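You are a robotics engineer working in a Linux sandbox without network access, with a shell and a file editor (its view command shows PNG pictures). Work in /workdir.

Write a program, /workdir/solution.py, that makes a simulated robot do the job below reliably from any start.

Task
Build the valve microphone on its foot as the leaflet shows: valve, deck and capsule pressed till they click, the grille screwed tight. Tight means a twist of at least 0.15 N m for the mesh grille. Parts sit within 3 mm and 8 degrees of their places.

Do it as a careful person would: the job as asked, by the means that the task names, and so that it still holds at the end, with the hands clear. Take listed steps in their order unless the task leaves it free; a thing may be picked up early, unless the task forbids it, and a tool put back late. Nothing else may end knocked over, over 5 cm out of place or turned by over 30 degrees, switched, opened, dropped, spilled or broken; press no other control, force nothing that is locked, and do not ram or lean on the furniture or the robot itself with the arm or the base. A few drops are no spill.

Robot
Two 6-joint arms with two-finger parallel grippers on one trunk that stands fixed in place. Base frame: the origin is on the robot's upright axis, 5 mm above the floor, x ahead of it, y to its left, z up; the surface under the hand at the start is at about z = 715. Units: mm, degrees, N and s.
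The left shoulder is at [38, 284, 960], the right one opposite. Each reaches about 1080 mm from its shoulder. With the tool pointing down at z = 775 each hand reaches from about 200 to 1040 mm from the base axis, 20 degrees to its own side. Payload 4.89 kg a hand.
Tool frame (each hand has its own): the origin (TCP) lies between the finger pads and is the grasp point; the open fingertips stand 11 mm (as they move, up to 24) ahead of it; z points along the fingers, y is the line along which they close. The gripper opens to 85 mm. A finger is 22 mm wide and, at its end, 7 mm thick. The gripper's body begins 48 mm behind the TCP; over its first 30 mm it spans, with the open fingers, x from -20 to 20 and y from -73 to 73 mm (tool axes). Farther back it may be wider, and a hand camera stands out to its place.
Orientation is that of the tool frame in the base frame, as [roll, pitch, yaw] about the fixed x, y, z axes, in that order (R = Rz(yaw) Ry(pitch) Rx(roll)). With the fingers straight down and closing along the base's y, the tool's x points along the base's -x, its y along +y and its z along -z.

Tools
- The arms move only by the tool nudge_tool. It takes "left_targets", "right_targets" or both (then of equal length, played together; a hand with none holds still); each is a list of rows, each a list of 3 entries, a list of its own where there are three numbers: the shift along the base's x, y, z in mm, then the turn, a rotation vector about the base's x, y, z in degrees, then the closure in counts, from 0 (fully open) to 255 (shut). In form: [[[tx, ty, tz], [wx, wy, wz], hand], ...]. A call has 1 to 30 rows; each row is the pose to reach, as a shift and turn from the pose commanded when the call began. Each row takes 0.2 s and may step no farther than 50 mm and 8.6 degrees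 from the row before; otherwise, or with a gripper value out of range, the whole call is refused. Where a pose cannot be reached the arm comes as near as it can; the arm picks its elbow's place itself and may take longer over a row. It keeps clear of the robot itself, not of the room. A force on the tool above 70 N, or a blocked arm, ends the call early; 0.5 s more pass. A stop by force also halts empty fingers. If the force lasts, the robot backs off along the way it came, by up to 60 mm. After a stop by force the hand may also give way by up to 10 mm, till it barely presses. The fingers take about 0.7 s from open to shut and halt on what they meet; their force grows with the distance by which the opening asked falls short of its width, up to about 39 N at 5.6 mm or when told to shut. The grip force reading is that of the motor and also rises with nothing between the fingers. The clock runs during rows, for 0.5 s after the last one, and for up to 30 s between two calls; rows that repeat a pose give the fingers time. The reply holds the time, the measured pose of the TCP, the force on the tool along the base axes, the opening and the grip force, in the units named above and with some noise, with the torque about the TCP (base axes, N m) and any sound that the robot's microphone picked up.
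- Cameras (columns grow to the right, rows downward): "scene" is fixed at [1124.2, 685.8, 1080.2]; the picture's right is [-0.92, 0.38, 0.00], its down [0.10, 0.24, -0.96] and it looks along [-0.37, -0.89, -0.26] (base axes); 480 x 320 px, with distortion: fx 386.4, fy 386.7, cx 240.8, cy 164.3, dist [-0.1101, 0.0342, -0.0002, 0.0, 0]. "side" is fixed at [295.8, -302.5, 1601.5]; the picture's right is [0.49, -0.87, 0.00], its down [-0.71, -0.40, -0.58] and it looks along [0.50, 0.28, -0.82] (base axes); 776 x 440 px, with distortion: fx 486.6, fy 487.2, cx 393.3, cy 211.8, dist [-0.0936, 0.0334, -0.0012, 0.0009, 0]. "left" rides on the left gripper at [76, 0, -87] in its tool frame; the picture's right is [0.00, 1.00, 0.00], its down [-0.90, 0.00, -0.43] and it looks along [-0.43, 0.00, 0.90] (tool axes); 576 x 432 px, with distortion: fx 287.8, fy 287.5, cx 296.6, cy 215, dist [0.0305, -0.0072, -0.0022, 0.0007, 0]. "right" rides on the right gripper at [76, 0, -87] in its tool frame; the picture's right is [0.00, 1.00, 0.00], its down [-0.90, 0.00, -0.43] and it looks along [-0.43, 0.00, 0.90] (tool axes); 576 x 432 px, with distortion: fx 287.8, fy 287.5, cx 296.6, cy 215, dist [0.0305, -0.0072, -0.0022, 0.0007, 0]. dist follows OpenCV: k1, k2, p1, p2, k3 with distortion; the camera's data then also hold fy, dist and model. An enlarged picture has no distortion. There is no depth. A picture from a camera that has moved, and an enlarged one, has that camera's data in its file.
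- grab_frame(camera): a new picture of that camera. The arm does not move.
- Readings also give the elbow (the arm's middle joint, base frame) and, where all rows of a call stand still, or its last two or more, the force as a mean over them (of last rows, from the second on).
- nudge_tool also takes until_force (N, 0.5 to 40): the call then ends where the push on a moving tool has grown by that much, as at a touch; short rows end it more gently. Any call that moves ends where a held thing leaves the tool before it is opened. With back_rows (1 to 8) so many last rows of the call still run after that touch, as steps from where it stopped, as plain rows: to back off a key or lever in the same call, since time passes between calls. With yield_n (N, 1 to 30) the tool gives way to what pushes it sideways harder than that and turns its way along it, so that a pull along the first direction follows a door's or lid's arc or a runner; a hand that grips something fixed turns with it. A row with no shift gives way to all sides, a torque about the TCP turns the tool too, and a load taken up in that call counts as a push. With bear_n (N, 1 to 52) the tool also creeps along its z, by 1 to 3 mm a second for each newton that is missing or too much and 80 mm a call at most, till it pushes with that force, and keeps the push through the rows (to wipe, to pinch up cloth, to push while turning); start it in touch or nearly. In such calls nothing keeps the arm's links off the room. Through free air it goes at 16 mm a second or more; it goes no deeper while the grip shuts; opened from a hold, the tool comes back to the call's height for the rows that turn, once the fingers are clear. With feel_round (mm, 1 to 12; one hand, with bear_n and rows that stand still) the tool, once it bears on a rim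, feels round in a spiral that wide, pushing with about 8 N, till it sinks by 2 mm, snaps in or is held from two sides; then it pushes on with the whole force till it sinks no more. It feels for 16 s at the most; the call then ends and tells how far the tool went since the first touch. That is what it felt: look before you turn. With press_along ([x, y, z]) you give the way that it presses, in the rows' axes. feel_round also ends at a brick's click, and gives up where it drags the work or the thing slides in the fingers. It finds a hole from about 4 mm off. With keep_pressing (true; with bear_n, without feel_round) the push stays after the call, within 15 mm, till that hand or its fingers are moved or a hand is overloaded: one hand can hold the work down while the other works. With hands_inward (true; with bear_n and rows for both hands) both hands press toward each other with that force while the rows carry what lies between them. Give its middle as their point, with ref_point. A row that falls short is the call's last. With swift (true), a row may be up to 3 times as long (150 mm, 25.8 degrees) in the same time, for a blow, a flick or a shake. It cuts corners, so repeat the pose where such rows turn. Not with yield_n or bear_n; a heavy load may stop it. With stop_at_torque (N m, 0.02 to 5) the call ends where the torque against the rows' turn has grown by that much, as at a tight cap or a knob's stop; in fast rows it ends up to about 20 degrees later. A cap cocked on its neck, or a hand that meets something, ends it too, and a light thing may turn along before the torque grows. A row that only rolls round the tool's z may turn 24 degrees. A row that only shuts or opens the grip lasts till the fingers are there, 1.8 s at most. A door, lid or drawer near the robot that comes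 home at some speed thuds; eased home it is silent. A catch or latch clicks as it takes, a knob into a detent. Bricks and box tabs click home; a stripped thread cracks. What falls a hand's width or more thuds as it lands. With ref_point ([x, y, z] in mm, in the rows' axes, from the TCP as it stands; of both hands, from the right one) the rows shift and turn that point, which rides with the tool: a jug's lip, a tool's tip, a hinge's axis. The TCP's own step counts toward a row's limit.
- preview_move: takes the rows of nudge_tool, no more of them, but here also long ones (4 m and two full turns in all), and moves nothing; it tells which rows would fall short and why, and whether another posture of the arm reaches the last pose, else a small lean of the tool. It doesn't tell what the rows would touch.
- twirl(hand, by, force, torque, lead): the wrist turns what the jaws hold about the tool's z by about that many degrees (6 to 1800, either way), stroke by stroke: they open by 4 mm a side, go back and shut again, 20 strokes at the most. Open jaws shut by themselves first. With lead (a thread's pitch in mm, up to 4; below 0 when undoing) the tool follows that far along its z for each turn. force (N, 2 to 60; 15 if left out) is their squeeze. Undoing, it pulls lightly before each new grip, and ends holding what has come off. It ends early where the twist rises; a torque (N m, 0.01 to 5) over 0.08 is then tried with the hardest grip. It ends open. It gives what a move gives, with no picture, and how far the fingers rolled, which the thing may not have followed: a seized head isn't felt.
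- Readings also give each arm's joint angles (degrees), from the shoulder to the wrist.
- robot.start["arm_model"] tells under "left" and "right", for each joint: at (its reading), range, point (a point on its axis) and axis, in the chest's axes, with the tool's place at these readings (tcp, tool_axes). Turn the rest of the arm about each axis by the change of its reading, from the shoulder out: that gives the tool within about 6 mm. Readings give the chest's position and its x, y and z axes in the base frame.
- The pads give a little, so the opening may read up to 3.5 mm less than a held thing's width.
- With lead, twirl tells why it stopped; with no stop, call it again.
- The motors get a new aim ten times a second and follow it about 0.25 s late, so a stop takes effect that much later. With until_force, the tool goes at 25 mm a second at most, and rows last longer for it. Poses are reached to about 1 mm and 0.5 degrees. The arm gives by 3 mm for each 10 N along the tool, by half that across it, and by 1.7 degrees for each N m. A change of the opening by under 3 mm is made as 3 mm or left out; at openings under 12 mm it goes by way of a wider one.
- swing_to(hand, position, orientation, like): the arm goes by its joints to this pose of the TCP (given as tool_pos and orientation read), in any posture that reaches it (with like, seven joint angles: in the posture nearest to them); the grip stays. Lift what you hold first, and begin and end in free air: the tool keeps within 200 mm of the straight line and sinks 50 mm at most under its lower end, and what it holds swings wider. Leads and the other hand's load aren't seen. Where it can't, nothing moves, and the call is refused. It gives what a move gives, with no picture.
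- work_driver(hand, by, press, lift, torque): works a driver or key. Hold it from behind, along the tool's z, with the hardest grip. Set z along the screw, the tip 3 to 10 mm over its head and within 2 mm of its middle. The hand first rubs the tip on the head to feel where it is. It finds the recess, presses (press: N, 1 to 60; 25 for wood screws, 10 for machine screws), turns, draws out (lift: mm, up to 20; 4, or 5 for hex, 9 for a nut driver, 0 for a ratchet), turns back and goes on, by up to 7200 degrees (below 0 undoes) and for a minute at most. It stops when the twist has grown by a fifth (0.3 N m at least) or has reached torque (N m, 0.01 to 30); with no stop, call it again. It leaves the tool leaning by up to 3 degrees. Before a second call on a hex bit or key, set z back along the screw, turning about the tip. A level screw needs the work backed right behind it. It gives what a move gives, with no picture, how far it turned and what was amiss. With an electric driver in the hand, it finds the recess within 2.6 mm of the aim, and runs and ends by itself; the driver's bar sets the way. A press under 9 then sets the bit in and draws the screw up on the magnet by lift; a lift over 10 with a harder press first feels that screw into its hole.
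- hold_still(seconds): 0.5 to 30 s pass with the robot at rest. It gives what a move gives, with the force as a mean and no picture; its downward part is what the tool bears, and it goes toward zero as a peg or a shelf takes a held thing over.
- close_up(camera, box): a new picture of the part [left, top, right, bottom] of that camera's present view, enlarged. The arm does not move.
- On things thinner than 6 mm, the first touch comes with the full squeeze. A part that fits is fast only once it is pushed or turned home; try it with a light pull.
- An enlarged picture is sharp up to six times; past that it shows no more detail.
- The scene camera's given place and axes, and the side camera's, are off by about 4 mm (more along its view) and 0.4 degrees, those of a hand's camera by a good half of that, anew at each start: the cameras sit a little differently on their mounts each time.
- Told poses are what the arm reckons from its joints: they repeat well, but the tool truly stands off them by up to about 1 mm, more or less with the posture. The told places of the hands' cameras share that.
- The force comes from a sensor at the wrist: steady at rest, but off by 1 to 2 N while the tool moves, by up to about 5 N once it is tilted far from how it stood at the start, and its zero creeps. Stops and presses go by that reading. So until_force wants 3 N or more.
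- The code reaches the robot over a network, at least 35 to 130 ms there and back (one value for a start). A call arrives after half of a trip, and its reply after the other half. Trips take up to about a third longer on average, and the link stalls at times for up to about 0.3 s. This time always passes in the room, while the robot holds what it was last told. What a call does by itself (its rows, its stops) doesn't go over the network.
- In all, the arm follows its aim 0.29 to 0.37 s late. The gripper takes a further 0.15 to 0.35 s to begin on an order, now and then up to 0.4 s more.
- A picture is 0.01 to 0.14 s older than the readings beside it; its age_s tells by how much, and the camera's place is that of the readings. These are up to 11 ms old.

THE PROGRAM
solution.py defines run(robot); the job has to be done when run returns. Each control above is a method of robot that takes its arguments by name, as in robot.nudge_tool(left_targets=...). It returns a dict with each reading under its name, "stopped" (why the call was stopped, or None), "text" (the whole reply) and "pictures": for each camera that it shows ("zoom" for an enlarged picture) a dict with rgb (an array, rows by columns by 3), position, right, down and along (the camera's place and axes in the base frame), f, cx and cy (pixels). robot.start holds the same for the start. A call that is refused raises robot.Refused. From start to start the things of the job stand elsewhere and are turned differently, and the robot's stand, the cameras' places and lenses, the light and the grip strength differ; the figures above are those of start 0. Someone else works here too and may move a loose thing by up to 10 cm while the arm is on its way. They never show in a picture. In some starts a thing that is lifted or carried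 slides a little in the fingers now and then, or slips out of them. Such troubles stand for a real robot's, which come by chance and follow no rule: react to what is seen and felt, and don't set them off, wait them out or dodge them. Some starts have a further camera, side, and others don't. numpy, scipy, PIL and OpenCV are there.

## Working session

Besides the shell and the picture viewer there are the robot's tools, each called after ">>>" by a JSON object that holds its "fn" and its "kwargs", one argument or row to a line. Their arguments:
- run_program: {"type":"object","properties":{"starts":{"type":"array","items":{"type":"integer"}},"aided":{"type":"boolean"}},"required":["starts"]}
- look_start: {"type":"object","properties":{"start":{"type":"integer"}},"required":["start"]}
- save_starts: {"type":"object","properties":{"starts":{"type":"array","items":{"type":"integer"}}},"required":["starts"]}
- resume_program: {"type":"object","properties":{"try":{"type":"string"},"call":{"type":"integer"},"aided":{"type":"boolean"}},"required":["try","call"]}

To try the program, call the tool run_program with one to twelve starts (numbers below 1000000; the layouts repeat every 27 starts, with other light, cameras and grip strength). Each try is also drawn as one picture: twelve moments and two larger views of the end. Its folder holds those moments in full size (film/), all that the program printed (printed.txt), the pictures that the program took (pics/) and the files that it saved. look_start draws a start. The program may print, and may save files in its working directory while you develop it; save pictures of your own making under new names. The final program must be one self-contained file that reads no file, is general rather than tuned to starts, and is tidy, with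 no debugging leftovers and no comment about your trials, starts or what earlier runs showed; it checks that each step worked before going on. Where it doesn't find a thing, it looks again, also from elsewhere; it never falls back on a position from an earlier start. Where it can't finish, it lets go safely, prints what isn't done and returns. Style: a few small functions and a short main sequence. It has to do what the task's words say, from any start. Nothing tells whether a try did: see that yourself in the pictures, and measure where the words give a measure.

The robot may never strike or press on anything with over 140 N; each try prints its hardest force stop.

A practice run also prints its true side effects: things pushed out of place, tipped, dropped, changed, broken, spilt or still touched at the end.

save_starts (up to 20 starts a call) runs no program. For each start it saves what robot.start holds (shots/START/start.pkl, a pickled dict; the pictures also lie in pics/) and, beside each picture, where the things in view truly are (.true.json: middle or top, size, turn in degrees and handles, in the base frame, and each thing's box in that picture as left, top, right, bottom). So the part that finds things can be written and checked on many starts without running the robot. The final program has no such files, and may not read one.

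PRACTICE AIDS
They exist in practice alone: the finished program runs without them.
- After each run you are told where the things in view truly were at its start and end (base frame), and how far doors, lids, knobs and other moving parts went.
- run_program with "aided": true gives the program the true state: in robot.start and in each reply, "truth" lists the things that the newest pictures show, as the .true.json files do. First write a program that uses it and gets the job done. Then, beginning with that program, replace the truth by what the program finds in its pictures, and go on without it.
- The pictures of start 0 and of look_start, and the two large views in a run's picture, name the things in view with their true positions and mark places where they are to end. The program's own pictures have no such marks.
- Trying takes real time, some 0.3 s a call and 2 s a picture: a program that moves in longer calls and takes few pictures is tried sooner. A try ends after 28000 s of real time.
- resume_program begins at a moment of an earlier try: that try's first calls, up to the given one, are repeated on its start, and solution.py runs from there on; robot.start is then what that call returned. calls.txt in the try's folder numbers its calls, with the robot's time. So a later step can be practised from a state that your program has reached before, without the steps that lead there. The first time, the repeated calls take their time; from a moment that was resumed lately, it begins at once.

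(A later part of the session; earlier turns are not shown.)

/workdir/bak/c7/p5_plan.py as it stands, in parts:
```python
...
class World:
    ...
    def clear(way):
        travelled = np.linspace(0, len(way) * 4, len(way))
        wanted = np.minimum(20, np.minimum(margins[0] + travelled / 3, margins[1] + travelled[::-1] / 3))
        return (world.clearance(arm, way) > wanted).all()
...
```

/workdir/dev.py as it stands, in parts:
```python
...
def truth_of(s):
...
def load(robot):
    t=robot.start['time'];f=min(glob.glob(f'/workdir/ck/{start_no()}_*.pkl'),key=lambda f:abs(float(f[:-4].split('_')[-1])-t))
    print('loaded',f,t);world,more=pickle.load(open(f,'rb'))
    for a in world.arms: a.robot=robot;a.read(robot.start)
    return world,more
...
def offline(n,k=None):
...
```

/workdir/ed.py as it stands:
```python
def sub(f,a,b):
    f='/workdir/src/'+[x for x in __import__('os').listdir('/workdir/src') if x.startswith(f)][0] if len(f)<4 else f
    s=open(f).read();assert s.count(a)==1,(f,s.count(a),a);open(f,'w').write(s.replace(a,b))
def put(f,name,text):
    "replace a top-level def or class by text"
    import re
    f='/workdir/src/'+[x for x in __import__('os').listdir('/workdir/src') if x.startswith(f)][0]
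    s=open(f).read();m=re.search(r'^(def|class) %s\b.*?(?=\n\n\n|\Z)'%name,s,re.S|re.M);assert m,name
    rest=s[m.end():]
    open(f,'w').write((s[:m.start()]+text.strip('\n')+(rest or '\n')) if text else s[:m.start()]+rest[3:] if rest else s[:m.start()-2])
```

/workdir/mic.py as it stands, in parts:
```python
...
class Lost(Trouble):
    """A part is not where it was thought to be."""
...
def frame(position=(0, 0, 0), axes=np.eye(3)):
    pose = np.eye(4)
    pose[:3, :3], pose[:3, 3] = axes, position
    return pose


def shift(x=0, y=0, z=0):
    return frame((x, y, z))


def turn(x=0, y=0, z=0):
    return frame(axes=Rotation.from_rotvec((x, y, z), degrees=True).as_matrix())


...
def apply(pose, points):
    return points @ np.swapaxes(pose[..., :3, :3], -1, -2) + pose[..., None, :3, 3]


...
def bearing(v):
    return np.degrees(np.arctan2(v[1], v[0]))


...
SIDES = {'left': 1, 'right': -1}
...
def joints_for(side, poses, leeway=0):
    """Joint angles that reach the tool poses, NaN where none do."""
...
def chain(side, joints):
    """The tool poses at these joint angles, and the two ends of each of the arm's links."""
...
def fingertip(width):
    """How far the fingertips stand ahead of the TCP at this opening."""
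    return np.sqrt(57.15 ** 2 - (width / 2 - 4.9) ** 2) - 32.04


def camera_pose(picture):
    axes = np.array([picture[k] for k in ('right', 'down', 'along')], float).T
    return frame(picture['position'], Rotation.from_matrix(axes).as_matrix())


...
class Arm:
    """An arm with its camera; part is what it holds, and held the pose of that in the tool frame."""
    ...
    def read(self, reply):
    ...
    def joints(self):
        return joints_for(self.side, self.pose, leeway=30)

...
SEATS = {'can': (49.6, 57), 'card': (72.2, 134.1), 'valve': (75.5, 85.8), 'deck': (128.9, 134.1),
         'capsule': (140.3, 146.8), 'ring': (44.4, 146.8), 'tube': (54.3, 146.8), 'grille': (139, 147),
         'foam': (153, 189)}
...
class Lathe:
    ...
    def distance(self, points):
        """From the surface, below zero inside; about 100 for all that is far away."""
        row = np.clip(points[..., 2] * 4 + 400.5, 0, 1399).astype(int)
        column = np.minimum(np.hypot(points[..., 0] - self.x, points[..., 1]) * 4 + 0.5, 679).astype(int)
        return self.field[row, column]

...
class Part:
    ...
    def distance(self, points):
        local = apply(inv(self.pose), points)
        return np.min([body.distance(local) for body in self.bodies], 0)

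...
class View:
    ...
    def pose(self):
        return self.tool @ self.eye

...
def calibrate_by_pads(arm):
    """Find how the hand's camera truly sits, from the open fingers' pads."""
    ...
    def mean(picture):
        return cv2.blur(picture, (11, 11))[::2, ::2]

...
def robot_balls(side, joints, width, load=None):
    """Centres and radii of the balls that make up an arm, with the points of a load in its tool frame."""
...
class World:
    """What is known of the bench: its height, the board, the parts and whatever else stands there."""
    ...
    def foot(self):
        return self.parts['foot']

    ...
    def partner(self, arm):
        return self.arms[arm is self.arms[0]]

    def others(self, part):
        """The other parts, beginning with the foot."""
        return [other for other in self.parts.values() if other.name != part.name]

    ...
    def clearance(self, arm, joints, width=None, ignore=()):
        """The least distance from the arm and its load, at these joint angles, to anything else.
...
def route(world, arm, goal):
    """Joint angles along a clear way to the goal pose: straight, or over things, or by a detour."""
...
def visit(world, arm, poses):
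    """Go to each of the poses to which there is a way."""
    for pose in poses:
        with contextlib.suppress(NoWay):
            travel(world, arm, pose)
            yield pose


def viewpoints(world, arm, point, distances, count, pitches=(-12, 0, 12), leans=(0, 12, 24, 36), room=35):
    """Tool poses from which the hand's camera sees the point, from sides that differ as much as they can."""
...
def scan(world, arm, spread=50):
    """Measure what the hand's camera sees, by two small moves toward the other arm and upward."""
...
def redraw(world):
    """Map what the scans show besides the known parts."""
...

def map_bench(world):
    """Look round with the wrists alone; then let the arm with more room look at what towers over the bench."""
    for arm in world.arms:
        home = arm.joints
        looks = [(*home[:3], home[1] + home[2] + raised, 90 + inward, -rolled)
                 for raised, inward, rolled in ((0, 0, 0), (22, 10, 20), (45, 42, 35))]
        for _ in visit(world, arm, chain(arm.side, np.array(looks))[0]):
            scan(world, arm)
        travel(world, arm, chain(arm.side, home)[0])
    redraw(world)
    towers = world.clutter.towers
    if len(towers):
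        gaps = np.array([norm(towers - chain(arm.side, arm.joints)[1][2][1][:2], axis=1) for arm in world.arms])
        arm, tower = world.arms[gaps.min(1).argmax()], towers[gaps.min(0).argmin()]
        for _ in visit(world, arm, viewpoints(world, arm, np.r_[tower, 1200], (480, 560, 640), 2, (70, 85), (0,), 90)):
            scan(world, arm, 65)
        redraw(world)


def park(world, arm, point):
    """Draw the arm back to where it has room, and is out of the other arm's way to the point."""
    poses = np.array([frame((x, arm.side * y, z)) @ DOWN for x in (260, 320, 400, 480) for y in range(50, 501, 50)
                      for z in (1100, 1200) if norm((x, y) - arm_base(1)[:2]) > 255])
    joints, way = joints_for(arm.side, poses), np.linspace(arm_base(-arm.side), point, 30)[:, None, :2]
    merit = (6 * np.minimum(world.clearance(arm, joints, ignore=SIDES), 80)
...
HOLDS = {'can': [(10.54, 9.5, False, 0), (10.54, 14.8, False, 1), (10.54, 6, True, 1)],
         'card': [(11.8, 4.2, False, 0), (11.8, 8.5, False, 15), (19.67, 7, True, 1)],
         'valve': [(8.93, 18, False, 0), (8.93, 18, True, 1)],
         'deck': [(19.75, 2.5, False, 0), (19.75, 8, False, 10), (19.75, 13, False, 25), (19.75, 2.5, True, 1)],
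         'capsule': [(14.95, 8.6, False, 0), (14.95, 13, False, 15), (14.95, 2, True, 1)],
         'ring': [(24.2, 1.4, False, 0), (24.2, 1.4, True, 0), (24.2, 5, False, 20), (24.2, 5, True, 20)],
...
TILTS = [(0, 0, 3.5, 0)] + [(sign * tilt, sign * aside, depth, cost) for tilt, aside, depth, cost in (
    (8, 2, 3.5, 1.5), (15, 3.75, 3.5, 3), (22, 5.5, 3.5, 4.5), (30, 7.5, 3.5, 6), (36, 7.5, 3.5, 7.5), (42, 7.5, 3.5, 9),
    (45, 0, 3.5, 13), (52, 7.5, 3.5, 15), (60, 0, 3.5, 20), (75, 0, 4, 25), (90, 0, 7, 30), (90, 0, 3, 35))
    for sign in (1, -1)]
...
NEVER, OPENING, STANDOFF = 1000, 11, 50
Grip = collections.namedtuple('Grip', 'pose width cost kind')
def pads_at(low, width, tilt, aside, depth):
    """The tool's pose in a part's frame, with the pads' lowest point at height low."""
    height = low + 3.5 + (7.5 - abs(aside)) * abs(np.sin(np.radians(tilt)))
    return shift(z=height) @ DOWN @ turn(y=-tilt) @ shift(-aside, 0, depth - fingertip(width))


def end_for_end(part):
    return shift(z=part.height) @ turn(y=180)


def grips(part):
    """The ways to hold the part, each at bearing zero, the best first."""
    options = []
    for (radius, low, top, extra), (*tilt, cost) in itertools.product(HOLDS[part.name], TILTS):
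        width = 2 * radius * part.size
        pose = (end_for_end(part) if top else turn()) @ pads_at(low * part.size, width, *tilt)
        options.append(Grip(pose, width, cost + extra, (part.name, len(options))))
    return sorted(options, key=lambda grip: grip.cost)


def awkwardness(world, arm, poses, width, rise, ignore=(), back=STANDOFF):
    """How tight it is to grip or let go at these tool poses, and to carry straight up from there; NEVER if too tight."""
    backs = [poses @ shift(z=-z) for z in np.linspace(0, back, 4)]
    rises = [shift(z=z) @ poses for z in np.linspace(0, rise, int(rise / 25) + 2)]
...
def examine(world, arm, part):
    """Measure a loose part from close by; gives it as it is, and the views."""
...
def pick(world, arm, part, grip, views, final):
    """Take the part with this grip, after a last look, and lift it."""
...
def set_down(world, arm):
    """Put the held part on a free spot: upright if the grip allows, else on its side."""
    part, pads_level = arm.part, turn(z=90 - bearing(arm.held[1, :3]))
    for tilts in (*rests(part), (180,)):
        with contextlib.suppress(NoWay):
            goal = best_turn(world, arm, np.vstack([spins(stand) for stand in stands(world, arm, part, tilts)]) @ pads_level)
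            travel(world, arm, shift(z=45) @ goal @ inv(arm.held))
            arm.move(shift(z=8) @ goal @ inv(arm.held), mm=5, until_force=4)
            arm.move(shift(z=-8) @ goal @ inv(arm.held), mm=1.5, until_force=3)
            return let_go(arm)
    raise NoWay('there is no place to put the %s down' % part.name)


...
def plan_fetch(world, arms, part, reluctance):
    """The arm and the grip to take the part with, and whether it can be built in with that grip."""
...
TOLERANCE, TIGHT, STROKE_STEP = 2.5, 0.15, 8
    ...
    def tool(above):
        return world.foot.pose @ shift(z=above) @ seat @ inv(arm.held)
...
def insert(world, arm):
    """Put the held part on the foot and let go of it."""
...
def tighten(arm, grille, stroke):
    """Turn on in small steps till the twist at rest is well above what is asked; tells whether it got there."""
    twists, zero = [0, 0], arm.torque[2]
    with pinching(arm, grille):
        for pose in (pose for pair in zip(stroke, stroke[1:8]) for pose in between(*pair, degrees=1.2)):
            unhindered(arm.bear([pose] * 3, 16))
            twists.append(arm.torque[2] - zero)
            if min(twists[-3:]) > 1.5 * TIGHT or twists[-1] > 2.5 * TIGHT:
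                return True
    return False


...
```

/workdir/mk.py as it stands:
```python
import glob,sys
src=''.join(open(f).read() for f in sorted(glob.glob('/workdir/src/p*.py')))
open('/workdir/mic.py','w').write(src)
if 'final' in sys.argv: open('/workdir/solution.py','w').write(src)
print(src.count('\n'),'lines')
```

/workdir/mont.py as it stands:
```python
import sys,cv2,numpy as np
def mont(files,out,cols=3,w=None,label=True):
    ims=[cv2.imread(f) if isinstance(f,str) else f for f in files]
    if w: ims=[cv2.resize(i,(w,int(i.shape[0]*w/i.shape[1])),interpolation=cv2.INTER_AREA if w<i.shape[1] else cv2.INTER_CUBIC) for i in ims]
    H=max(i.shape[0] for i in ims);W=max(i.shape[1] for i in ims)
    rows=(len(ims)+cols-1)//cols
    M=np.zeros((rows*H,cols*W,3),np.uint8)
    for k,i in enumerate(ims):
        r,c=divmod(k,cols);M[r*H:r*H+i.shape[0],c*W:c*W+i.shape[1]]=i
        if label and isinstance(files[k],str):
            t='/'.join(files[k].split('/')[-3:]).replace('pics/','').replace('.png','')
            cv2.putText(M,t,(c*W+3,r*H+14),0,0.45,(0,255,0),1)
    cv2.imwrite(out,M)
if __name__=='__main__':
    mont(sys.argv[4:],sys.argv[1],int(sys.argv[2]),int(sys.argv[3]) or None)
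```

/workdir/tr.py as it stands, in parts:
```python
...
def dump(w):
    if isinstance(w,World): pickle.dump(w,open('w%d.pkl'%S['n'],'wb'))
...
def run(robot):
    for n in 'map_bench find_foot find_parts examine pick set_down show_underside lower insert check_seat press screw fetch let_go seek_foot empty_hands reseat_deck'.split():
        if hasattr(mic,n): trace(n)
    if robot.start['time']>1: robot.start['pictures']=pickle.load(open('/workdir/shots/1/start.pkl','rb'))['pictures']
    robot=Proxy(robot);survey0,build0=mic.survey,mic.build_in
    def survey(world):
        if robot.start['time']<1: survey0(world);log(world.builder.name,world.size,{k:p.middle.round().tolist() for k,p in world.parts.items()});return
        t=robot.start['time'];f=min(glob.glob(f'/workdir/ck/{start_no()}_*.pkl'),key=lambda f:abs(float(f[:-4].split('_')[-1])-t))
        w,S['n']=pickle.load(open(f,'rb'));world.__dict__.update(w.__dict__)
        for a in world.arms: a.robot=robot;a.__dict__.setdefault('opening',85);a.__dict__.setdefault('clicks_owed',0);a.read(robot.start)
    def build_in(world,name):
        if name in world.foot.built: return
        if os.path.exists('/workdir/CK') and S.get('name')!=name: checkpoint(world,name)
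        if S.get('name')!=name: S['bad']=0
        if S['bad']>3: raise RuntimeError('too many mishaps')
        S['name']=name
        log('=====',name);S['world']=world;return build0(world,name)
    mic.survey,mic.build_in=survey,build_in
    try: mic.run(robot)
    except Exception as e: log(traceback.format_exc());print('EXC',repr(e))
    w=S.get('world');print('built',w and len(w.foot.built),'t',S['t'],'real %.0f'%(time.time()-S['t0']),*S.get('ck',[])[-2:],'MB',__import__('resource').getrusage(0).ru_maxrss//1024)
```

View /workdir/v/a.png

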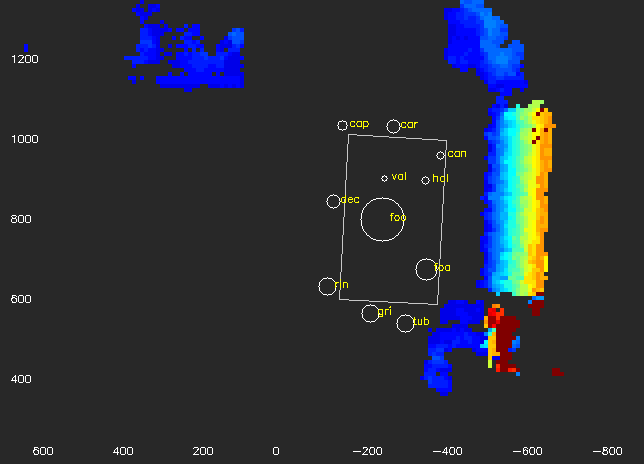

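```bash
cd /workdir && sed -i '/if s in(7,15): th/d' dev.py && ls data | tr '\n' ' ' && cat > t24.py <<'E'
from dev import *
import sys
def lead_pts(n):
    L=truth_of(n).get('lead')
    if not L: return None
    a=np.linspace(0,6.28,60,False);sx,sz,_=L['size']
    return apply(frame(L['centre'])@turn(z=L['yaw']),np.c_[(sx/2-12)*np.cos(a),0*a,(sz/2-12)*np.sin(a)])
G=[]
def travel(w,arm,goal):
    way=route(w,arm,goal);c,r=robot_balls(arm.side,way,85)
    G.append(int((norm(c[:,:,None]-P,axis=-1).min(-1)-r-12).min()));arm.pose=goal
mic.travel=travel
for n in range(20):
    P=lead_pts(n)
    if P is None or not os.path.exists(f'data/y{n}.pkl'): continue
    w=offline(n);st=pickle.load(open(f'shots/{n}/start.pkl','rb'))
    for a in w.arms: a.clicks_owed=0;a.read(st)
    R=w.arms[1];c0=w.clearance(R,R.joints[None])[0];p0=R.pose[:3,3].round();G.clear()
    park(w,w.arms[0],w.foot.middle);G.clear();park(w,R,w.foot.middle);p1=R.pose[:3,3]
    vs=viewpoints(w,R,w.foot.middle,[290],999)
    for v in vs[:3]:
        list(visit(w,R,[v]));park(w,R,w.foot.middle)
    print(n,'lead',P.mean(0)[:2].round(),'unmapped %d'%w.clutter.distance(P).max(),'start',p0[:2],'%d'%c0,'park',p1,G,len(vs))
E
python3 t24.py
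```

```text
m0.pkl m1.pkl m10.pkl m11.pkl m16.pkl m2.pkl m3.pkl m4.pkl m5.pkl m6.pkl m8.pkl m9.pkl w0.pkl w1.pkl w10.pkl w11.pkl w16.pkl w2.pkl w3.pkl w4.pkl w5.pkl w6.pkl w8.pkl w9.pkl x0.pkl x1.pkl x10.pkl x11.pkl x16.pkl x2.pkl x3.pkl x4.pkl x5.pkl x6.pkl x8.pkl x9.pkl y0.pkl y1.pkl y10.pkl y11.pkl y16.pkl y2.pkl y3.pkl y4.pkl y5.pkl y6.pkl y8.pkl y9.pkl 0 lead [ 828. -610.] unmapped 84 start [ 664. -404.] 98 park [ 480. -450. 1100.] [122, 177, 289, 319, 319, 94, 94] 279
1 lead [ 454. -313.] unmapped 31 start [ 369. -119.] 26 park [ 260. -200. 1100.] [63, 100, 71, 71, 72, 68, 68] 13
3 lead [ 423. -408.] unmapped 92 start [ 351. -166.] 46 park [ 260. -250. 1100.] [63, 84, 84, 109, 90, 97, 97] 45
4 lead [ 376. -654.] unmapped 30 start [ 355. -434.] 72 park [ 320. -450. 1100.] [61, 68, 110, 107, 107, 110, 110] 172
5 lead [ 858. -320.] unmapped 78 start [ 550. -107.] 190 park [ 480. -200. 1100.] [246, 147, 147, 93, 93, 173, 173] 72
6 lead [ 390. -450.] unmapped 20 start [ 404. -249.] 14 park [ 260. -250. 1100.] [43, 71, 70, 69, 69, 66, 66] 51
8 lead [ 776. -618.] unmapped 128 start [ 606. -344.] 130 park [ 480. -500. 1100.] [156, 130, 189, 199, 141, 163, 221] 294
9 lead [ 768. -681.] unmapped 124 start [ 570. -383.] 159 park [ 400. -500. 1100.] [205, 173, 173, 199, 199, 171, 171] 301
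10 lead [ 771. -629.] unmapped 92 start [ 712. -363.] 58 park [ 480. -500. 1100.] [92, 135, 246, 249, 249, 275, 275] 301
11 lead [ 343. -483.] unmapped 124 start [ 355. -156.] 4 park [ 260. -250. 1100.] [58, 105, 105, 105, 105, 81, 30] 26
16 lead [ 397. -620.] unmapped 30 start [ 438. -436.] 19 park [ 320. -450. 1100.] [32, 60, 60, 60, 60, 59, 55] 201
```

```bash
cd /workdir && sed -i 's/^for n in range(20):/for n in range(20 if __name__=="__main__" else 0):/' t24.py && cat > t25.py <<'E'
import t24
from t24 import *
n=16;run='066';t24.P=P=lead_pts(n)
ts=[l.split()[1] for l in open(f'runs/{run}_start{n}/log.txt') if 'CHECKPOINT' in l]
for t in ts[::2]:
    w,_=pickle.load(open(f'ck/{n}_{t}.pkl','rb'));R=w.arms[1];G.clear();park(w,R,w.foot.middle);print(t,R.pose[:3,3],G)
for s in w.scans: print(s.view.tool[:3,3].round(),s.view.pose[:3,2],end=' ');c,r=robot_balls(-1,joints_for(-1,s.view.tool,30),85);print((norm(c[:,None]-P,axis=-1).min(-1)-r-12).min().round())
E
python3 t25.py; python3 mont.py v/a.png 2 600 runs/066_start16/pics/000_side.png runs/066_start16/pics/000_scene.png runs/066_start16/pics/05[29]_zoom.png
```

```text
209.5 [ 320. -450. 1100.] [55]
301.9 [ 320. -450. 1100.] [60]
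570.1 [ 320. -450. 1100.] [60]
798.1 [ 320. -450. 1100.] [60]
1049.8 [ 320. -450. 1100.] [60]
[553.  91. 994.] [ 0.41 -0.15 -0.9 ] 292.0
[ 615.   22. 1053.] [ 0.55 -0.52 -0.65] 295.0
[ 588.  -95. 1179.] [ 0.3  -0.95 -0.1 ] 301.0
[ 437. -435. 1001.] [ 0.4  -0.17 -0.9 ] 47.0
[ 529. -429. 1059.] [ 0.76 -0.   -0.65] 68.0
[ 590. -325. 1186.] [ 0.87  0.48 -0.11] 69.0
[ 329. -173. 1190.] [ 0.25 -0.9   0.35] 350.0
[ 427. -169. 1289.] [-0.   -0.99  0.1 ] 316.0
```

View /workdir/v/a.png

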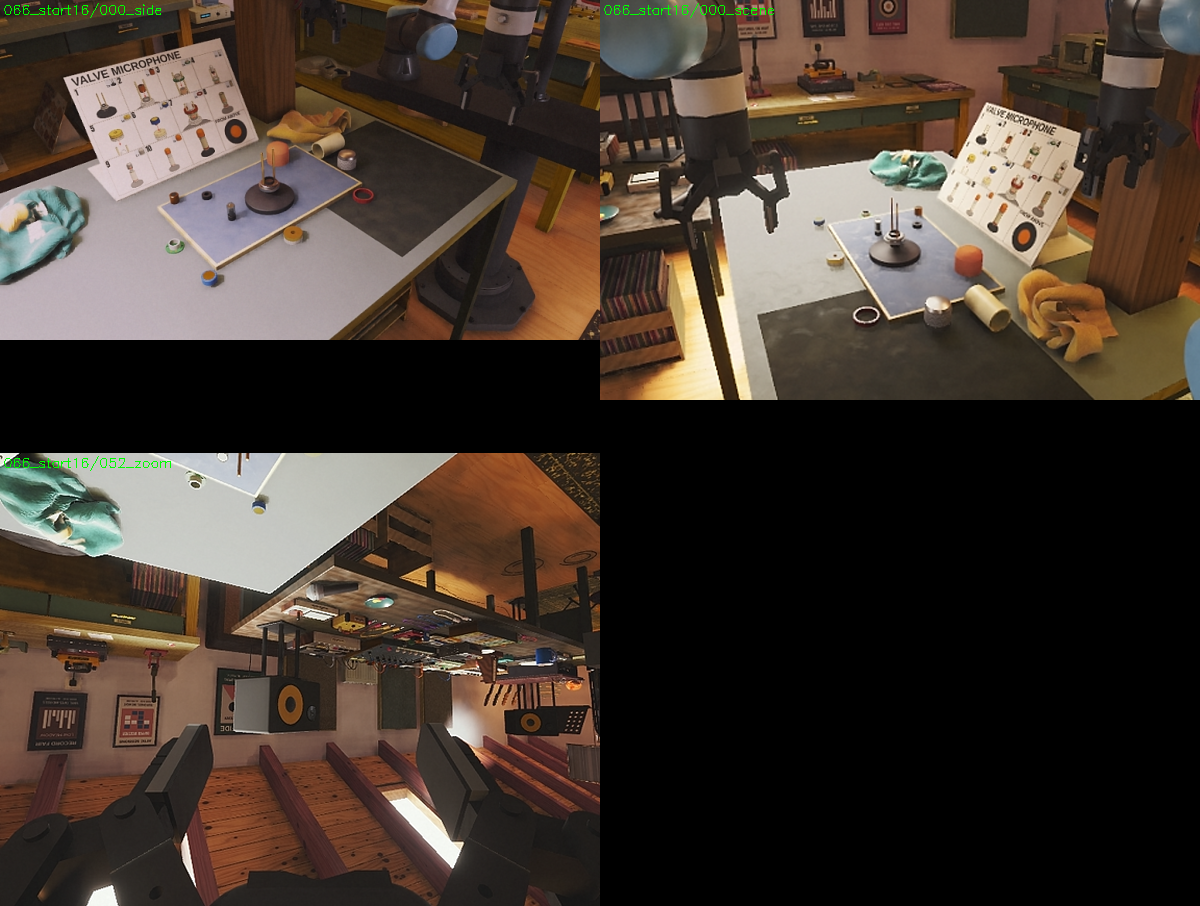

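```bash
cd /workdir && cat > t25.py <<'E'
import t24
from t24 import *
n=16;run='066';t24.P=P=lead_pts(n)
w,_=pickle.load(open(f'ck/{n}_209.5.pkl','rb'));R=w.arms[1];prev=None
for f in sorted(glob.glob(f'runs/{run}_start{n}/pics/*_zoom.json')):
    k=int(f.split('/')[-1][:3]);pose=camera_pose(json.load(open(f)))@inv(R.told_eye);q=joints_for(-1,pose,3)
    if k<64 or np.isnan(q).any() or (prev is not None and norm(pose-prev)<30): continue
    c,r=robot_balls(-1,q,85);d=(norm(c[:,None]-P,axis=-1).min(-1)-r-12).min();G.clear()
    if prev is not None: R.pose=prev;list(visit(w,R,[pose]))
    if min([d]+G)<45: print(k,int(d),G,pose[:3,3].round())
    prev=pose
E
python3 t25.py
```

```text
141 4 [4] [ 564. -356. 1000.]
151 184 [4] [ 716. -187. 1027.]
320 8 [8] [ 562. -377. 1001.]
329 177 [8] [ 714. -213. 1027.]
459 9 [8] [ 562. -377. 1001.]
468 177 [9] [ 715. -212. 1027.]
697 -11 [-11] [ 613. -379.  911.]
701 17 [-12] [ 614. -374.  846.]
704 72 [4] [ 685. -353.  828.]
```

```bash
cd /workdir && cat > e5.py <<'E'
from ed import *
put('p7','map_bench','''
def map_bench(world):
    """Look round with the wrists alone, before the arms are moved through unknown space."""
    for arm in world.arms:
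        home = arm.joints
        looks = [(*home[:3], home[1] + home[2] + raised, 90 + inward, -rolled)
                 for raised, inward, rolled in ((0, 0, 0), (22, 10, 20), (45, 42, 35))]
        for _ in visit(world, arm, chain(arm.side, np.array(looks))[0]):
            scan(world, arm)
        travel(world, arm, chain(arm.side, home)[0])
    redraw(world)


def map_towers(world):
    """Let the arm with more room look at what towers over the bench, before and after the other arm draws back."""
    towers = world.clutter.towers
    gaps = np.array([norm(towers - chain(arm.side, arm.joints)[1][2][1][:2], axis=1) for arm in world.arms])
    arm, tower = world.arms[gaps.min(1).argmax()], np.r_[towers[gaps.min(0).argmin()], 1200]
    for count in (2, 3):
        for _ in visit(world, arm, viewpoints(world, arm, tower, (480, 560, 640), count, (70, 85), (0,), 90)):
            scan(world, arm, 65)
        redraw(world)
        park(world, world.partner(arm), tower)
''')
sub('p7','''    map_bench(world)
''','''    map_bench(world)
    if len(world.clutter.towers):
        map_towers(world)
''')
put('p8','grips','''
def grips(part):
    """The ways to hold the part, each at bearing zero, the best first; the last of them are by its two ends."""
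    options = []
    for (radius, low, top, extra), (*tilt, cost) in itertools.product(HOLDS[part.name], TILTS):
        width = 2 * radius * part.size
        pose = (end_for_end(part) if top else turn()) @ pads_at(low * part.size, width, *tilt)
        options.append(Grip(pose, width, cost + extra, (part.name, len(options))))
    for way in (90, -90) if part.height + OPENING < 85 else ():
        pose = shift(z=part.height / 2) @ turn(x=way) @ shift(z=0.65 * part.radius - fingertip(part.height))
        options.append(Grip(pose, part.height, 50, (part.name, len(options))))
    return sorted(options, key=lambda grip: grip.cost)
''')
sub('p9','''    part, pads_level = arm.part, turn(z=90 - bearing(arm.held[1, :3]))
''','''    part, pads_level = arm.part, turn(z=-bearing(arm.held[2 if abs(arm.held[2, 2]) < 0.7 else 0, :3]))
''')
put('p9','fetch','''
def fetch(world, name, may_clear=True):
    """End with the part in the building hand, held so that it can be built in; turn or pass it over if need be."""
    for reluctance in (25, 30, 40, 60, 120, 240):
        armless = copy.copy(world)
        armless.arms = []
        arm, _, _ = plan_fetch(armless, [world.builder, world.partner(world.builder)], world.parts[name], reluctance)
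        if not arm:
            if may_clear and make_room(world, world.parts[name]):
                continue
            break
        park(world, world.partner(arm), world.parts[name].middle)
        part, views = examine(world, arm, world.parts[name])
        _, grip, final = plan_fetch(world, [arm], part, reluctance)
        if grip:
            pick(world, arm, part, grip, views, final)
            if final:
                return
            set_down(world, arm)
    raise Lost('the %s cannot be gripped where it seems to be' % name)


def make_room(world, part):
    """Move the loose part that lies nearest to this one to a free spot; tells whether any was in the way."""
    gap, name = min([(part.distance(apply(other.pose, other.rim)).min(), other.name)
                     for other in world.others(part) if other.name in SEATS], default=(NEVER, None))
    if gap < 50:
        fetch(world, name, may_clear=False)
        set_down(world, world.builder)
    return gap < 50
''')
sub('p9',"twists, zero = [0, 0], arm.torque[2]","twists, zero = [0], arm.torque[2]")
sub('p9',"min(twists[-3:]) > 1.5 * TIGHT","min(twists[-10:]) > 1.5 * TIGHT")
E
python3 e5.py && python3 mk.py && cat > solution.py <<'E'
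import sys;sys.path.insert(0,'/workdir')
import os;os.environ['OPENBLAS_NUM_THREADS']='1'
from dev import *
def run(robot):
    w=World([Arm(robot,n) for n in SIDES])
    for a in w.arms: calibrate_by_pads(a)
    map_bench(w);map_towers(w)
    pickle.dump(w,open('w.pkl','wb'))
E
```

```text
1728 lines
```

>>> {"fn": "run_program", "kwargs": {
  "starts": [16,11,4]
}}

```text
start 16: the program ran to its end; ended at 95 s after 86 calls; force stops 0; side effects: none; picture: runs/067_start16/film.png
truly, at the start (base frame, mm): transformer can middle [966.0, -395.0, 751.0], turned -92.0 degrees; round circuit card middle [1040.0, -278.0, 735.0], turned -41.0 degrees; trim ring middle [640.0, -114.0, 733.0], turned 122.0 degrees; body tube middle [546.0, -308.0, 751.0], turned -92.0 degrees; foam windscreen middle [683.0, -360.0, 765.0], turned -173.0 degrees; miniature valve middle [910.0, -257.0, 762.0], turned 177.0 degrees; capsule deck middle [852.0, -129.0, 737.0], turned -121.0 degrees; microphone capsule middle [1043.0, -151.0, 738.0], turned -12.0 degrees; mesh grille middle [572.0, -222.0, 753.0], turned 169.0 degrees; coiled lead middle [397.0, -620.0, 1138.0], turned -93.0 degrees; yellow duster middle [477.0, -415.0, 746.0], its own corners [[383.0, -411.0, 729.0], [489.0, -402.0, 729.0], [569.0, -487.0, 729.0], [392.0, -476.0, 729.0]], 30% lying open
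truly, at the end (base frame, mm): transformer can middle [966.0, -395.0, 751.0], turned -92.0 degrees; round circuit card middle [1040.0, -278.0, 735.0], turned -41.0 degrees; trim ring middle [640.0, -114.0, 733.0], turned 122.0 degrees; body tube middle [546.0, -308.0, 751.0], turned -92.0 degrees; foam windscreen middle [683.0, -360.0, 765.0], turned -173.0 degrees; miniature valve middle [910.0, -257.0, 762.0], turned 177.0 degrees; capsule deck middle [852.0, -129.0, 737.0], turned -121.0 degrees; microphone capsule middle [1043.0, -151.0, 738.0], turned -12.0 degrees; mesh grille middle [572.0, -222.0, 753.0], turned 169.0 degrees; yellow duster middle [477.0, -415.0, 746.0], its own corners [[383.0, -411.0, 729.0], [489.0, -402.0, 729.0], [569.0, -487.0, 729.0], [392.0, -476.0, 729.0]], 30% lying open

start 11: the program ran to its end; ended at 96 s after 87 calls; force stops 0; side effects: none; picture: runs/067_start11/film.png
truly, at the start (base frame, mm): transformer can middle [966.0, -25.0, 741.0], turned -4.0 degrees; round circuit card middle [947.0, -170.0, 748.0], turned 169.0 degrees; trim ring middle [616.0, -25.0, 746.0], turned -130.0 degrees; body tube middle [655.0, -203.0, 785.0], turned -94.0 degrees; foam windscreen middle [582.0, -134.0, 768.0], turned 88.0 degrees; miniature valve middle [861.0, -130.0, 764.0], turned 176.0 degrees; capsule deck middle [731.0, -22.0, 747.0], turned 18.0 degrees; microphone capsule middle [1013.0, -162.0, 740.0], turned -138.0 degrees; mesh grille middle [503.0, -124.0, 756.0], turned -77.0 degrees; yellow duster middle [427.0, -280.0, 747.0], its own corners [[333.0, -274.0, 731.0], [439.0, -266.0, 731.0], [518.0, -353.0, 731.0], [341.0, -339.0, 731.0]], 30% lying open; coiled lead middle [343.0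, -483.0, 1140.0], turned -94.0 degrees
truly, at the end (base frame, mm): transformer can middle [966.0, -25.0, 741.0], turned -4.0 degrees; round circuit card middle [947.0, -170.0, 748.0], turned 169.0 degrees; trim ring middle [616.0, -25.0, 746.0], turned -130.0 degrees; body tube middle [655.0, -203.0, 785.0], turned -94.0 degrees; foam windscreen middle [582.0, -134.0, 768.0], turned 88.0 degrees; miniature valve middle [861.0, -130.0, 764.0], turned 176.0 degrees; capsule deck middle [731.0, -22.0, 747.0], turned 18.0 degrees; microphone capsule middle [1013.0, -162.0, 740.0], turned -138.0 degrees; mesh grille middle [503.0, -124.0, 756.0], turned -77.0 degrees; yellow duster middle [427.0, -280.0, 747.0], its own corners [[333.0, -274.0, 731.0], [439.0, -266.0, 731.0], [518.0, -353.0, 731.0], [341.0, -339.0, 731.0]], 30% lying open; coiled lead middle [343.0, -483.0, 1140.0], turned -94.0 degrees

start 4: the program ran to its end; ended at 74 s after 79 calls; force stops 0; side effects: none; picture: runs/067_start4/film.png
truly, at the start (base frame, mm): transformer can middle [958.0, -489.0, 733.0], turned -7.0 degrees; round circuit card middle [796.0, -172.0, 729.0], turned 115.0 degrees; trim ring middle [684.0, -398.0, 740.0], turned 102.0 degrees; body tube middle [548.0, -258.0, 765.0], turned -103.0 degrees; foam windscreen middle [639.0, -167.0, 749.0], turned 94.0 degrees; miniature valve middle [915.0, -320.0, 757.0], turned 174.0 degrees; capsule deck middle [1023.0, -261.0, 744.0], turned 25.0 degrees; microphone capsule middle [989.0, -411.0, 744.0], turned -7.0 degrees; mesh grille middle [613.0, -351.0, 760.0], turned 111.0 degrees; coiled lead middle [376.0, -654.0, 1132.0], turned -96.0 degrees; yellow duster middle [466.0, -454.0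, 740.0], its own corners [[373.0, -445.0, 723.0], [479.0, -441.0, 723.0], [555.0, -530.0, 723.0], [379.0, -510.0, 723.0]], 30% lying open
truly, at the end (base frame, mm): transformer can middle [958.0, -489.0, 733.0], turned -7.0 degrees; round circuit card middle [796.0, -172.0, 729.0], turned 115.0 degrees; trim ring middle [684.0, -398.0, 740.0], turned 102.0 degrees; body tube middle [548.0, -258.0, 765.0], turned -103.0 degrees; foam windscreen middle [639.0, -167.0, 749.0], turned 94.0 degrees; miniature valve middle [915.0, -320.0, 757.0], turned 174.0 degrees; capsule deck middle [1023.0, -261.0, 744.0], turned 25.0 degrees; microphone capsule middle [989.0, -411.0, 744.0], turned -7.0 degrees; mesh grille middle [613.0, -351.0, 760.0], turned 111.0 degrees
```

```bash
cd /workdir && ls && ls runs | tail -20 && cat t24.py
```

```text
CK
__pycache__
bak
ck
data
dbg
dbg1.py
dev.py
e1.py
e2.py
e3.py
e4.py
e5.py
ed.py
ex1.py
ex3.py
ex4.py
ex5.py
ex6.py
ex7.py
lay.py
lg.sh
mic.py
mk.py
mont.py
o1
o2
old
pics
runs
sc1.py
shots
solution.py
src
st1.py
st2.py
start0
stub.py
t10.py
t11.py
t20.py
t21.py
t22.py
t23.py
t24.py
t25.py
t6.py
t7.py
t8.py
t9.py
top.py
tq.sh
tr.py
v
vm.py
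vm2.py
vs.py
059_start2
059_start3
059_start34
059_start5
059_start8
060_start8
061_start8
062_start8
063_start3
064_start3
065_start3
066_start14
066_start15
066_start16
066_start17
066_start18
066_start19
067_start11
067_start16
067_start4
from dev import *
import sys
def lead_pts(n):
    L=truth_of(n).get('lead')
    if not L: return None
    a=np.linspace(0,6.28,60,False);sx,sz,_=L['size']
    return apply(frame(L['centre'])@turn(z=L['yaw']),np.c_[(sx/2-12)*np.cos(a),0*a,(sz/2-12)*np.sin(a)])
G=[]
def travel(w,arm,goal):
    way=route(w,arm,goal);c,r=robot_balls(arm.side,way,85)
    G.append(int((norm(c[:,:,None]-P,axis=-1).min(-1)-r-12).min()));arm.pose=goal
mic.travel=travel
for n in range(20 if __name__=="__main__" else 0):
    P=lead_pts(n)
    if P is None or not os.path.exists(f'data/y{n}.pkl'): continue
    w=offline(n);st=pickle.load(open(f'shots/{n}/start.pkl','rb'))
    for a in w.arms: a.clicks_owed=0;a.read(st)
    R=w.arms[1];c0=w.clearance(R,R.joints[None])[0];p0=R.pose[:3,3].round();G.clear()
    park(w,w.arms[0],w.foot.middle);G.clear();park(w,R,w.foot.middle);p1=R.pose[:3,3]
    vs=viewpoints(w,R,w.foot.middle,[290],999)
    for v in vs[:3]:
        list(visit(w,R,[v]));park(w,R,w.foot.middle)
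    print(n,'lead',P.mean(0)[:2].round(),'unmapped %d'%w.clutter.distance(P).max(),'start',p0[:2],'%d'%c0,'park',p1,G,len(vs))
```

```bash
cd /workdir && cat mk.py stub.py ed.py lg.sh tq.sh && wc -l src/*.py
```

```text
import glob,sys
src=''.join(open(f).read() for f in sorted(glob.glob('/workdir/src/p*.py')))
open('/workdir/mic.py','w').write(src)
if 'final' in sys.argv: open('/workdir/solution.py','w').write(src)
print(src.count('\n'),'lines')
import sys;sys.path.insert(0,'/workdir')
from tr import run
def sub(f,a,b):
    f='/workdir/src/'+[x for x in __import__('os').listdir('/workdir/src') if x.startswith(f)][0] if len(f)<4 else f
    s=open(f).read();assert s.count(a)==1,(f,s.count(a),a);open(f,'w').write(s.replace(a,b))
def put(f,name,text):
    "replace a top-level def or class by text"
    import re
    f='/workdir/src/'+[x for x in __import__('os').listdir('/workdir/src') if x.startswith(f)][0]
    s=open(f).read();m=re.search(r'^(def|class) %s\b.*?(?=\n\n\n|\Z)'%name,s,re.S|re.M);assert m,name
    rest=s[m.end():]
    open(f,'w').write((s[:m.start()]+text.strip('\n')+(rest or '\n')) if text else s[:m.start()]+rest[3:] if rest else s[:m.start()-2])
#!/bin/bash
# compact log: lg.sh run from to
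awk -v a=${2:-0} -v b=${3:-99999} '$1>=a && $1<=b' runs/$1/log.txt | grep -v -E 'plan_grasp|let_go|fetch' | sed -E "s/ +/ /g; s/stopped in row ([0-9]+) \((left|right) hand\):/r\1/; s/the force on th.*//; s/'//g; s/until_force/uf/; s/\[ /[/g; s/ \]/]/g; s/, /,/g" | cut -c1-${W:-170}
#!/bin/bash
# compact torque log of the screwing: bear force : z : Mz
grep -h -E "bear_n|heard|=====|!!" runs/$1/log.txt | sed -n "${2:-1},\$p" | python3 -c "
import sys,re
out=[];last=None
for l in sys.stdin:
    m=re.search(r\"bear_n': (\d+).*?\[(.*?)\] F \[(.*?)\] M \[(.*?)\]\",l);h=re.findall(r'heard: (\w+)',l)
    if m:
        if m[1]!=last: out.append('| %sN z%s'%(m[1],m[2].split(', ')[2]))
        last=m[1];out.append(m[4].split(', ')[2].replace('0.','.')+('*' if 'stopped' in l else ''))
    elif not h: out.append('\n'+' '.join(l.split()[2:9]));last=None
    out+=h
print(*out)"
  252 src/p1_base.py
  146 src/p2_shapes.py
  179 src/p3_fit.py
  104 src/p4_stereo.py
  165 src/p5_plan.py
  131 src/p6_find.py
  137 src/p7_survey.py
  152 src/p8_grasp.py
  462 src/p9_job.py
 1728 total
```

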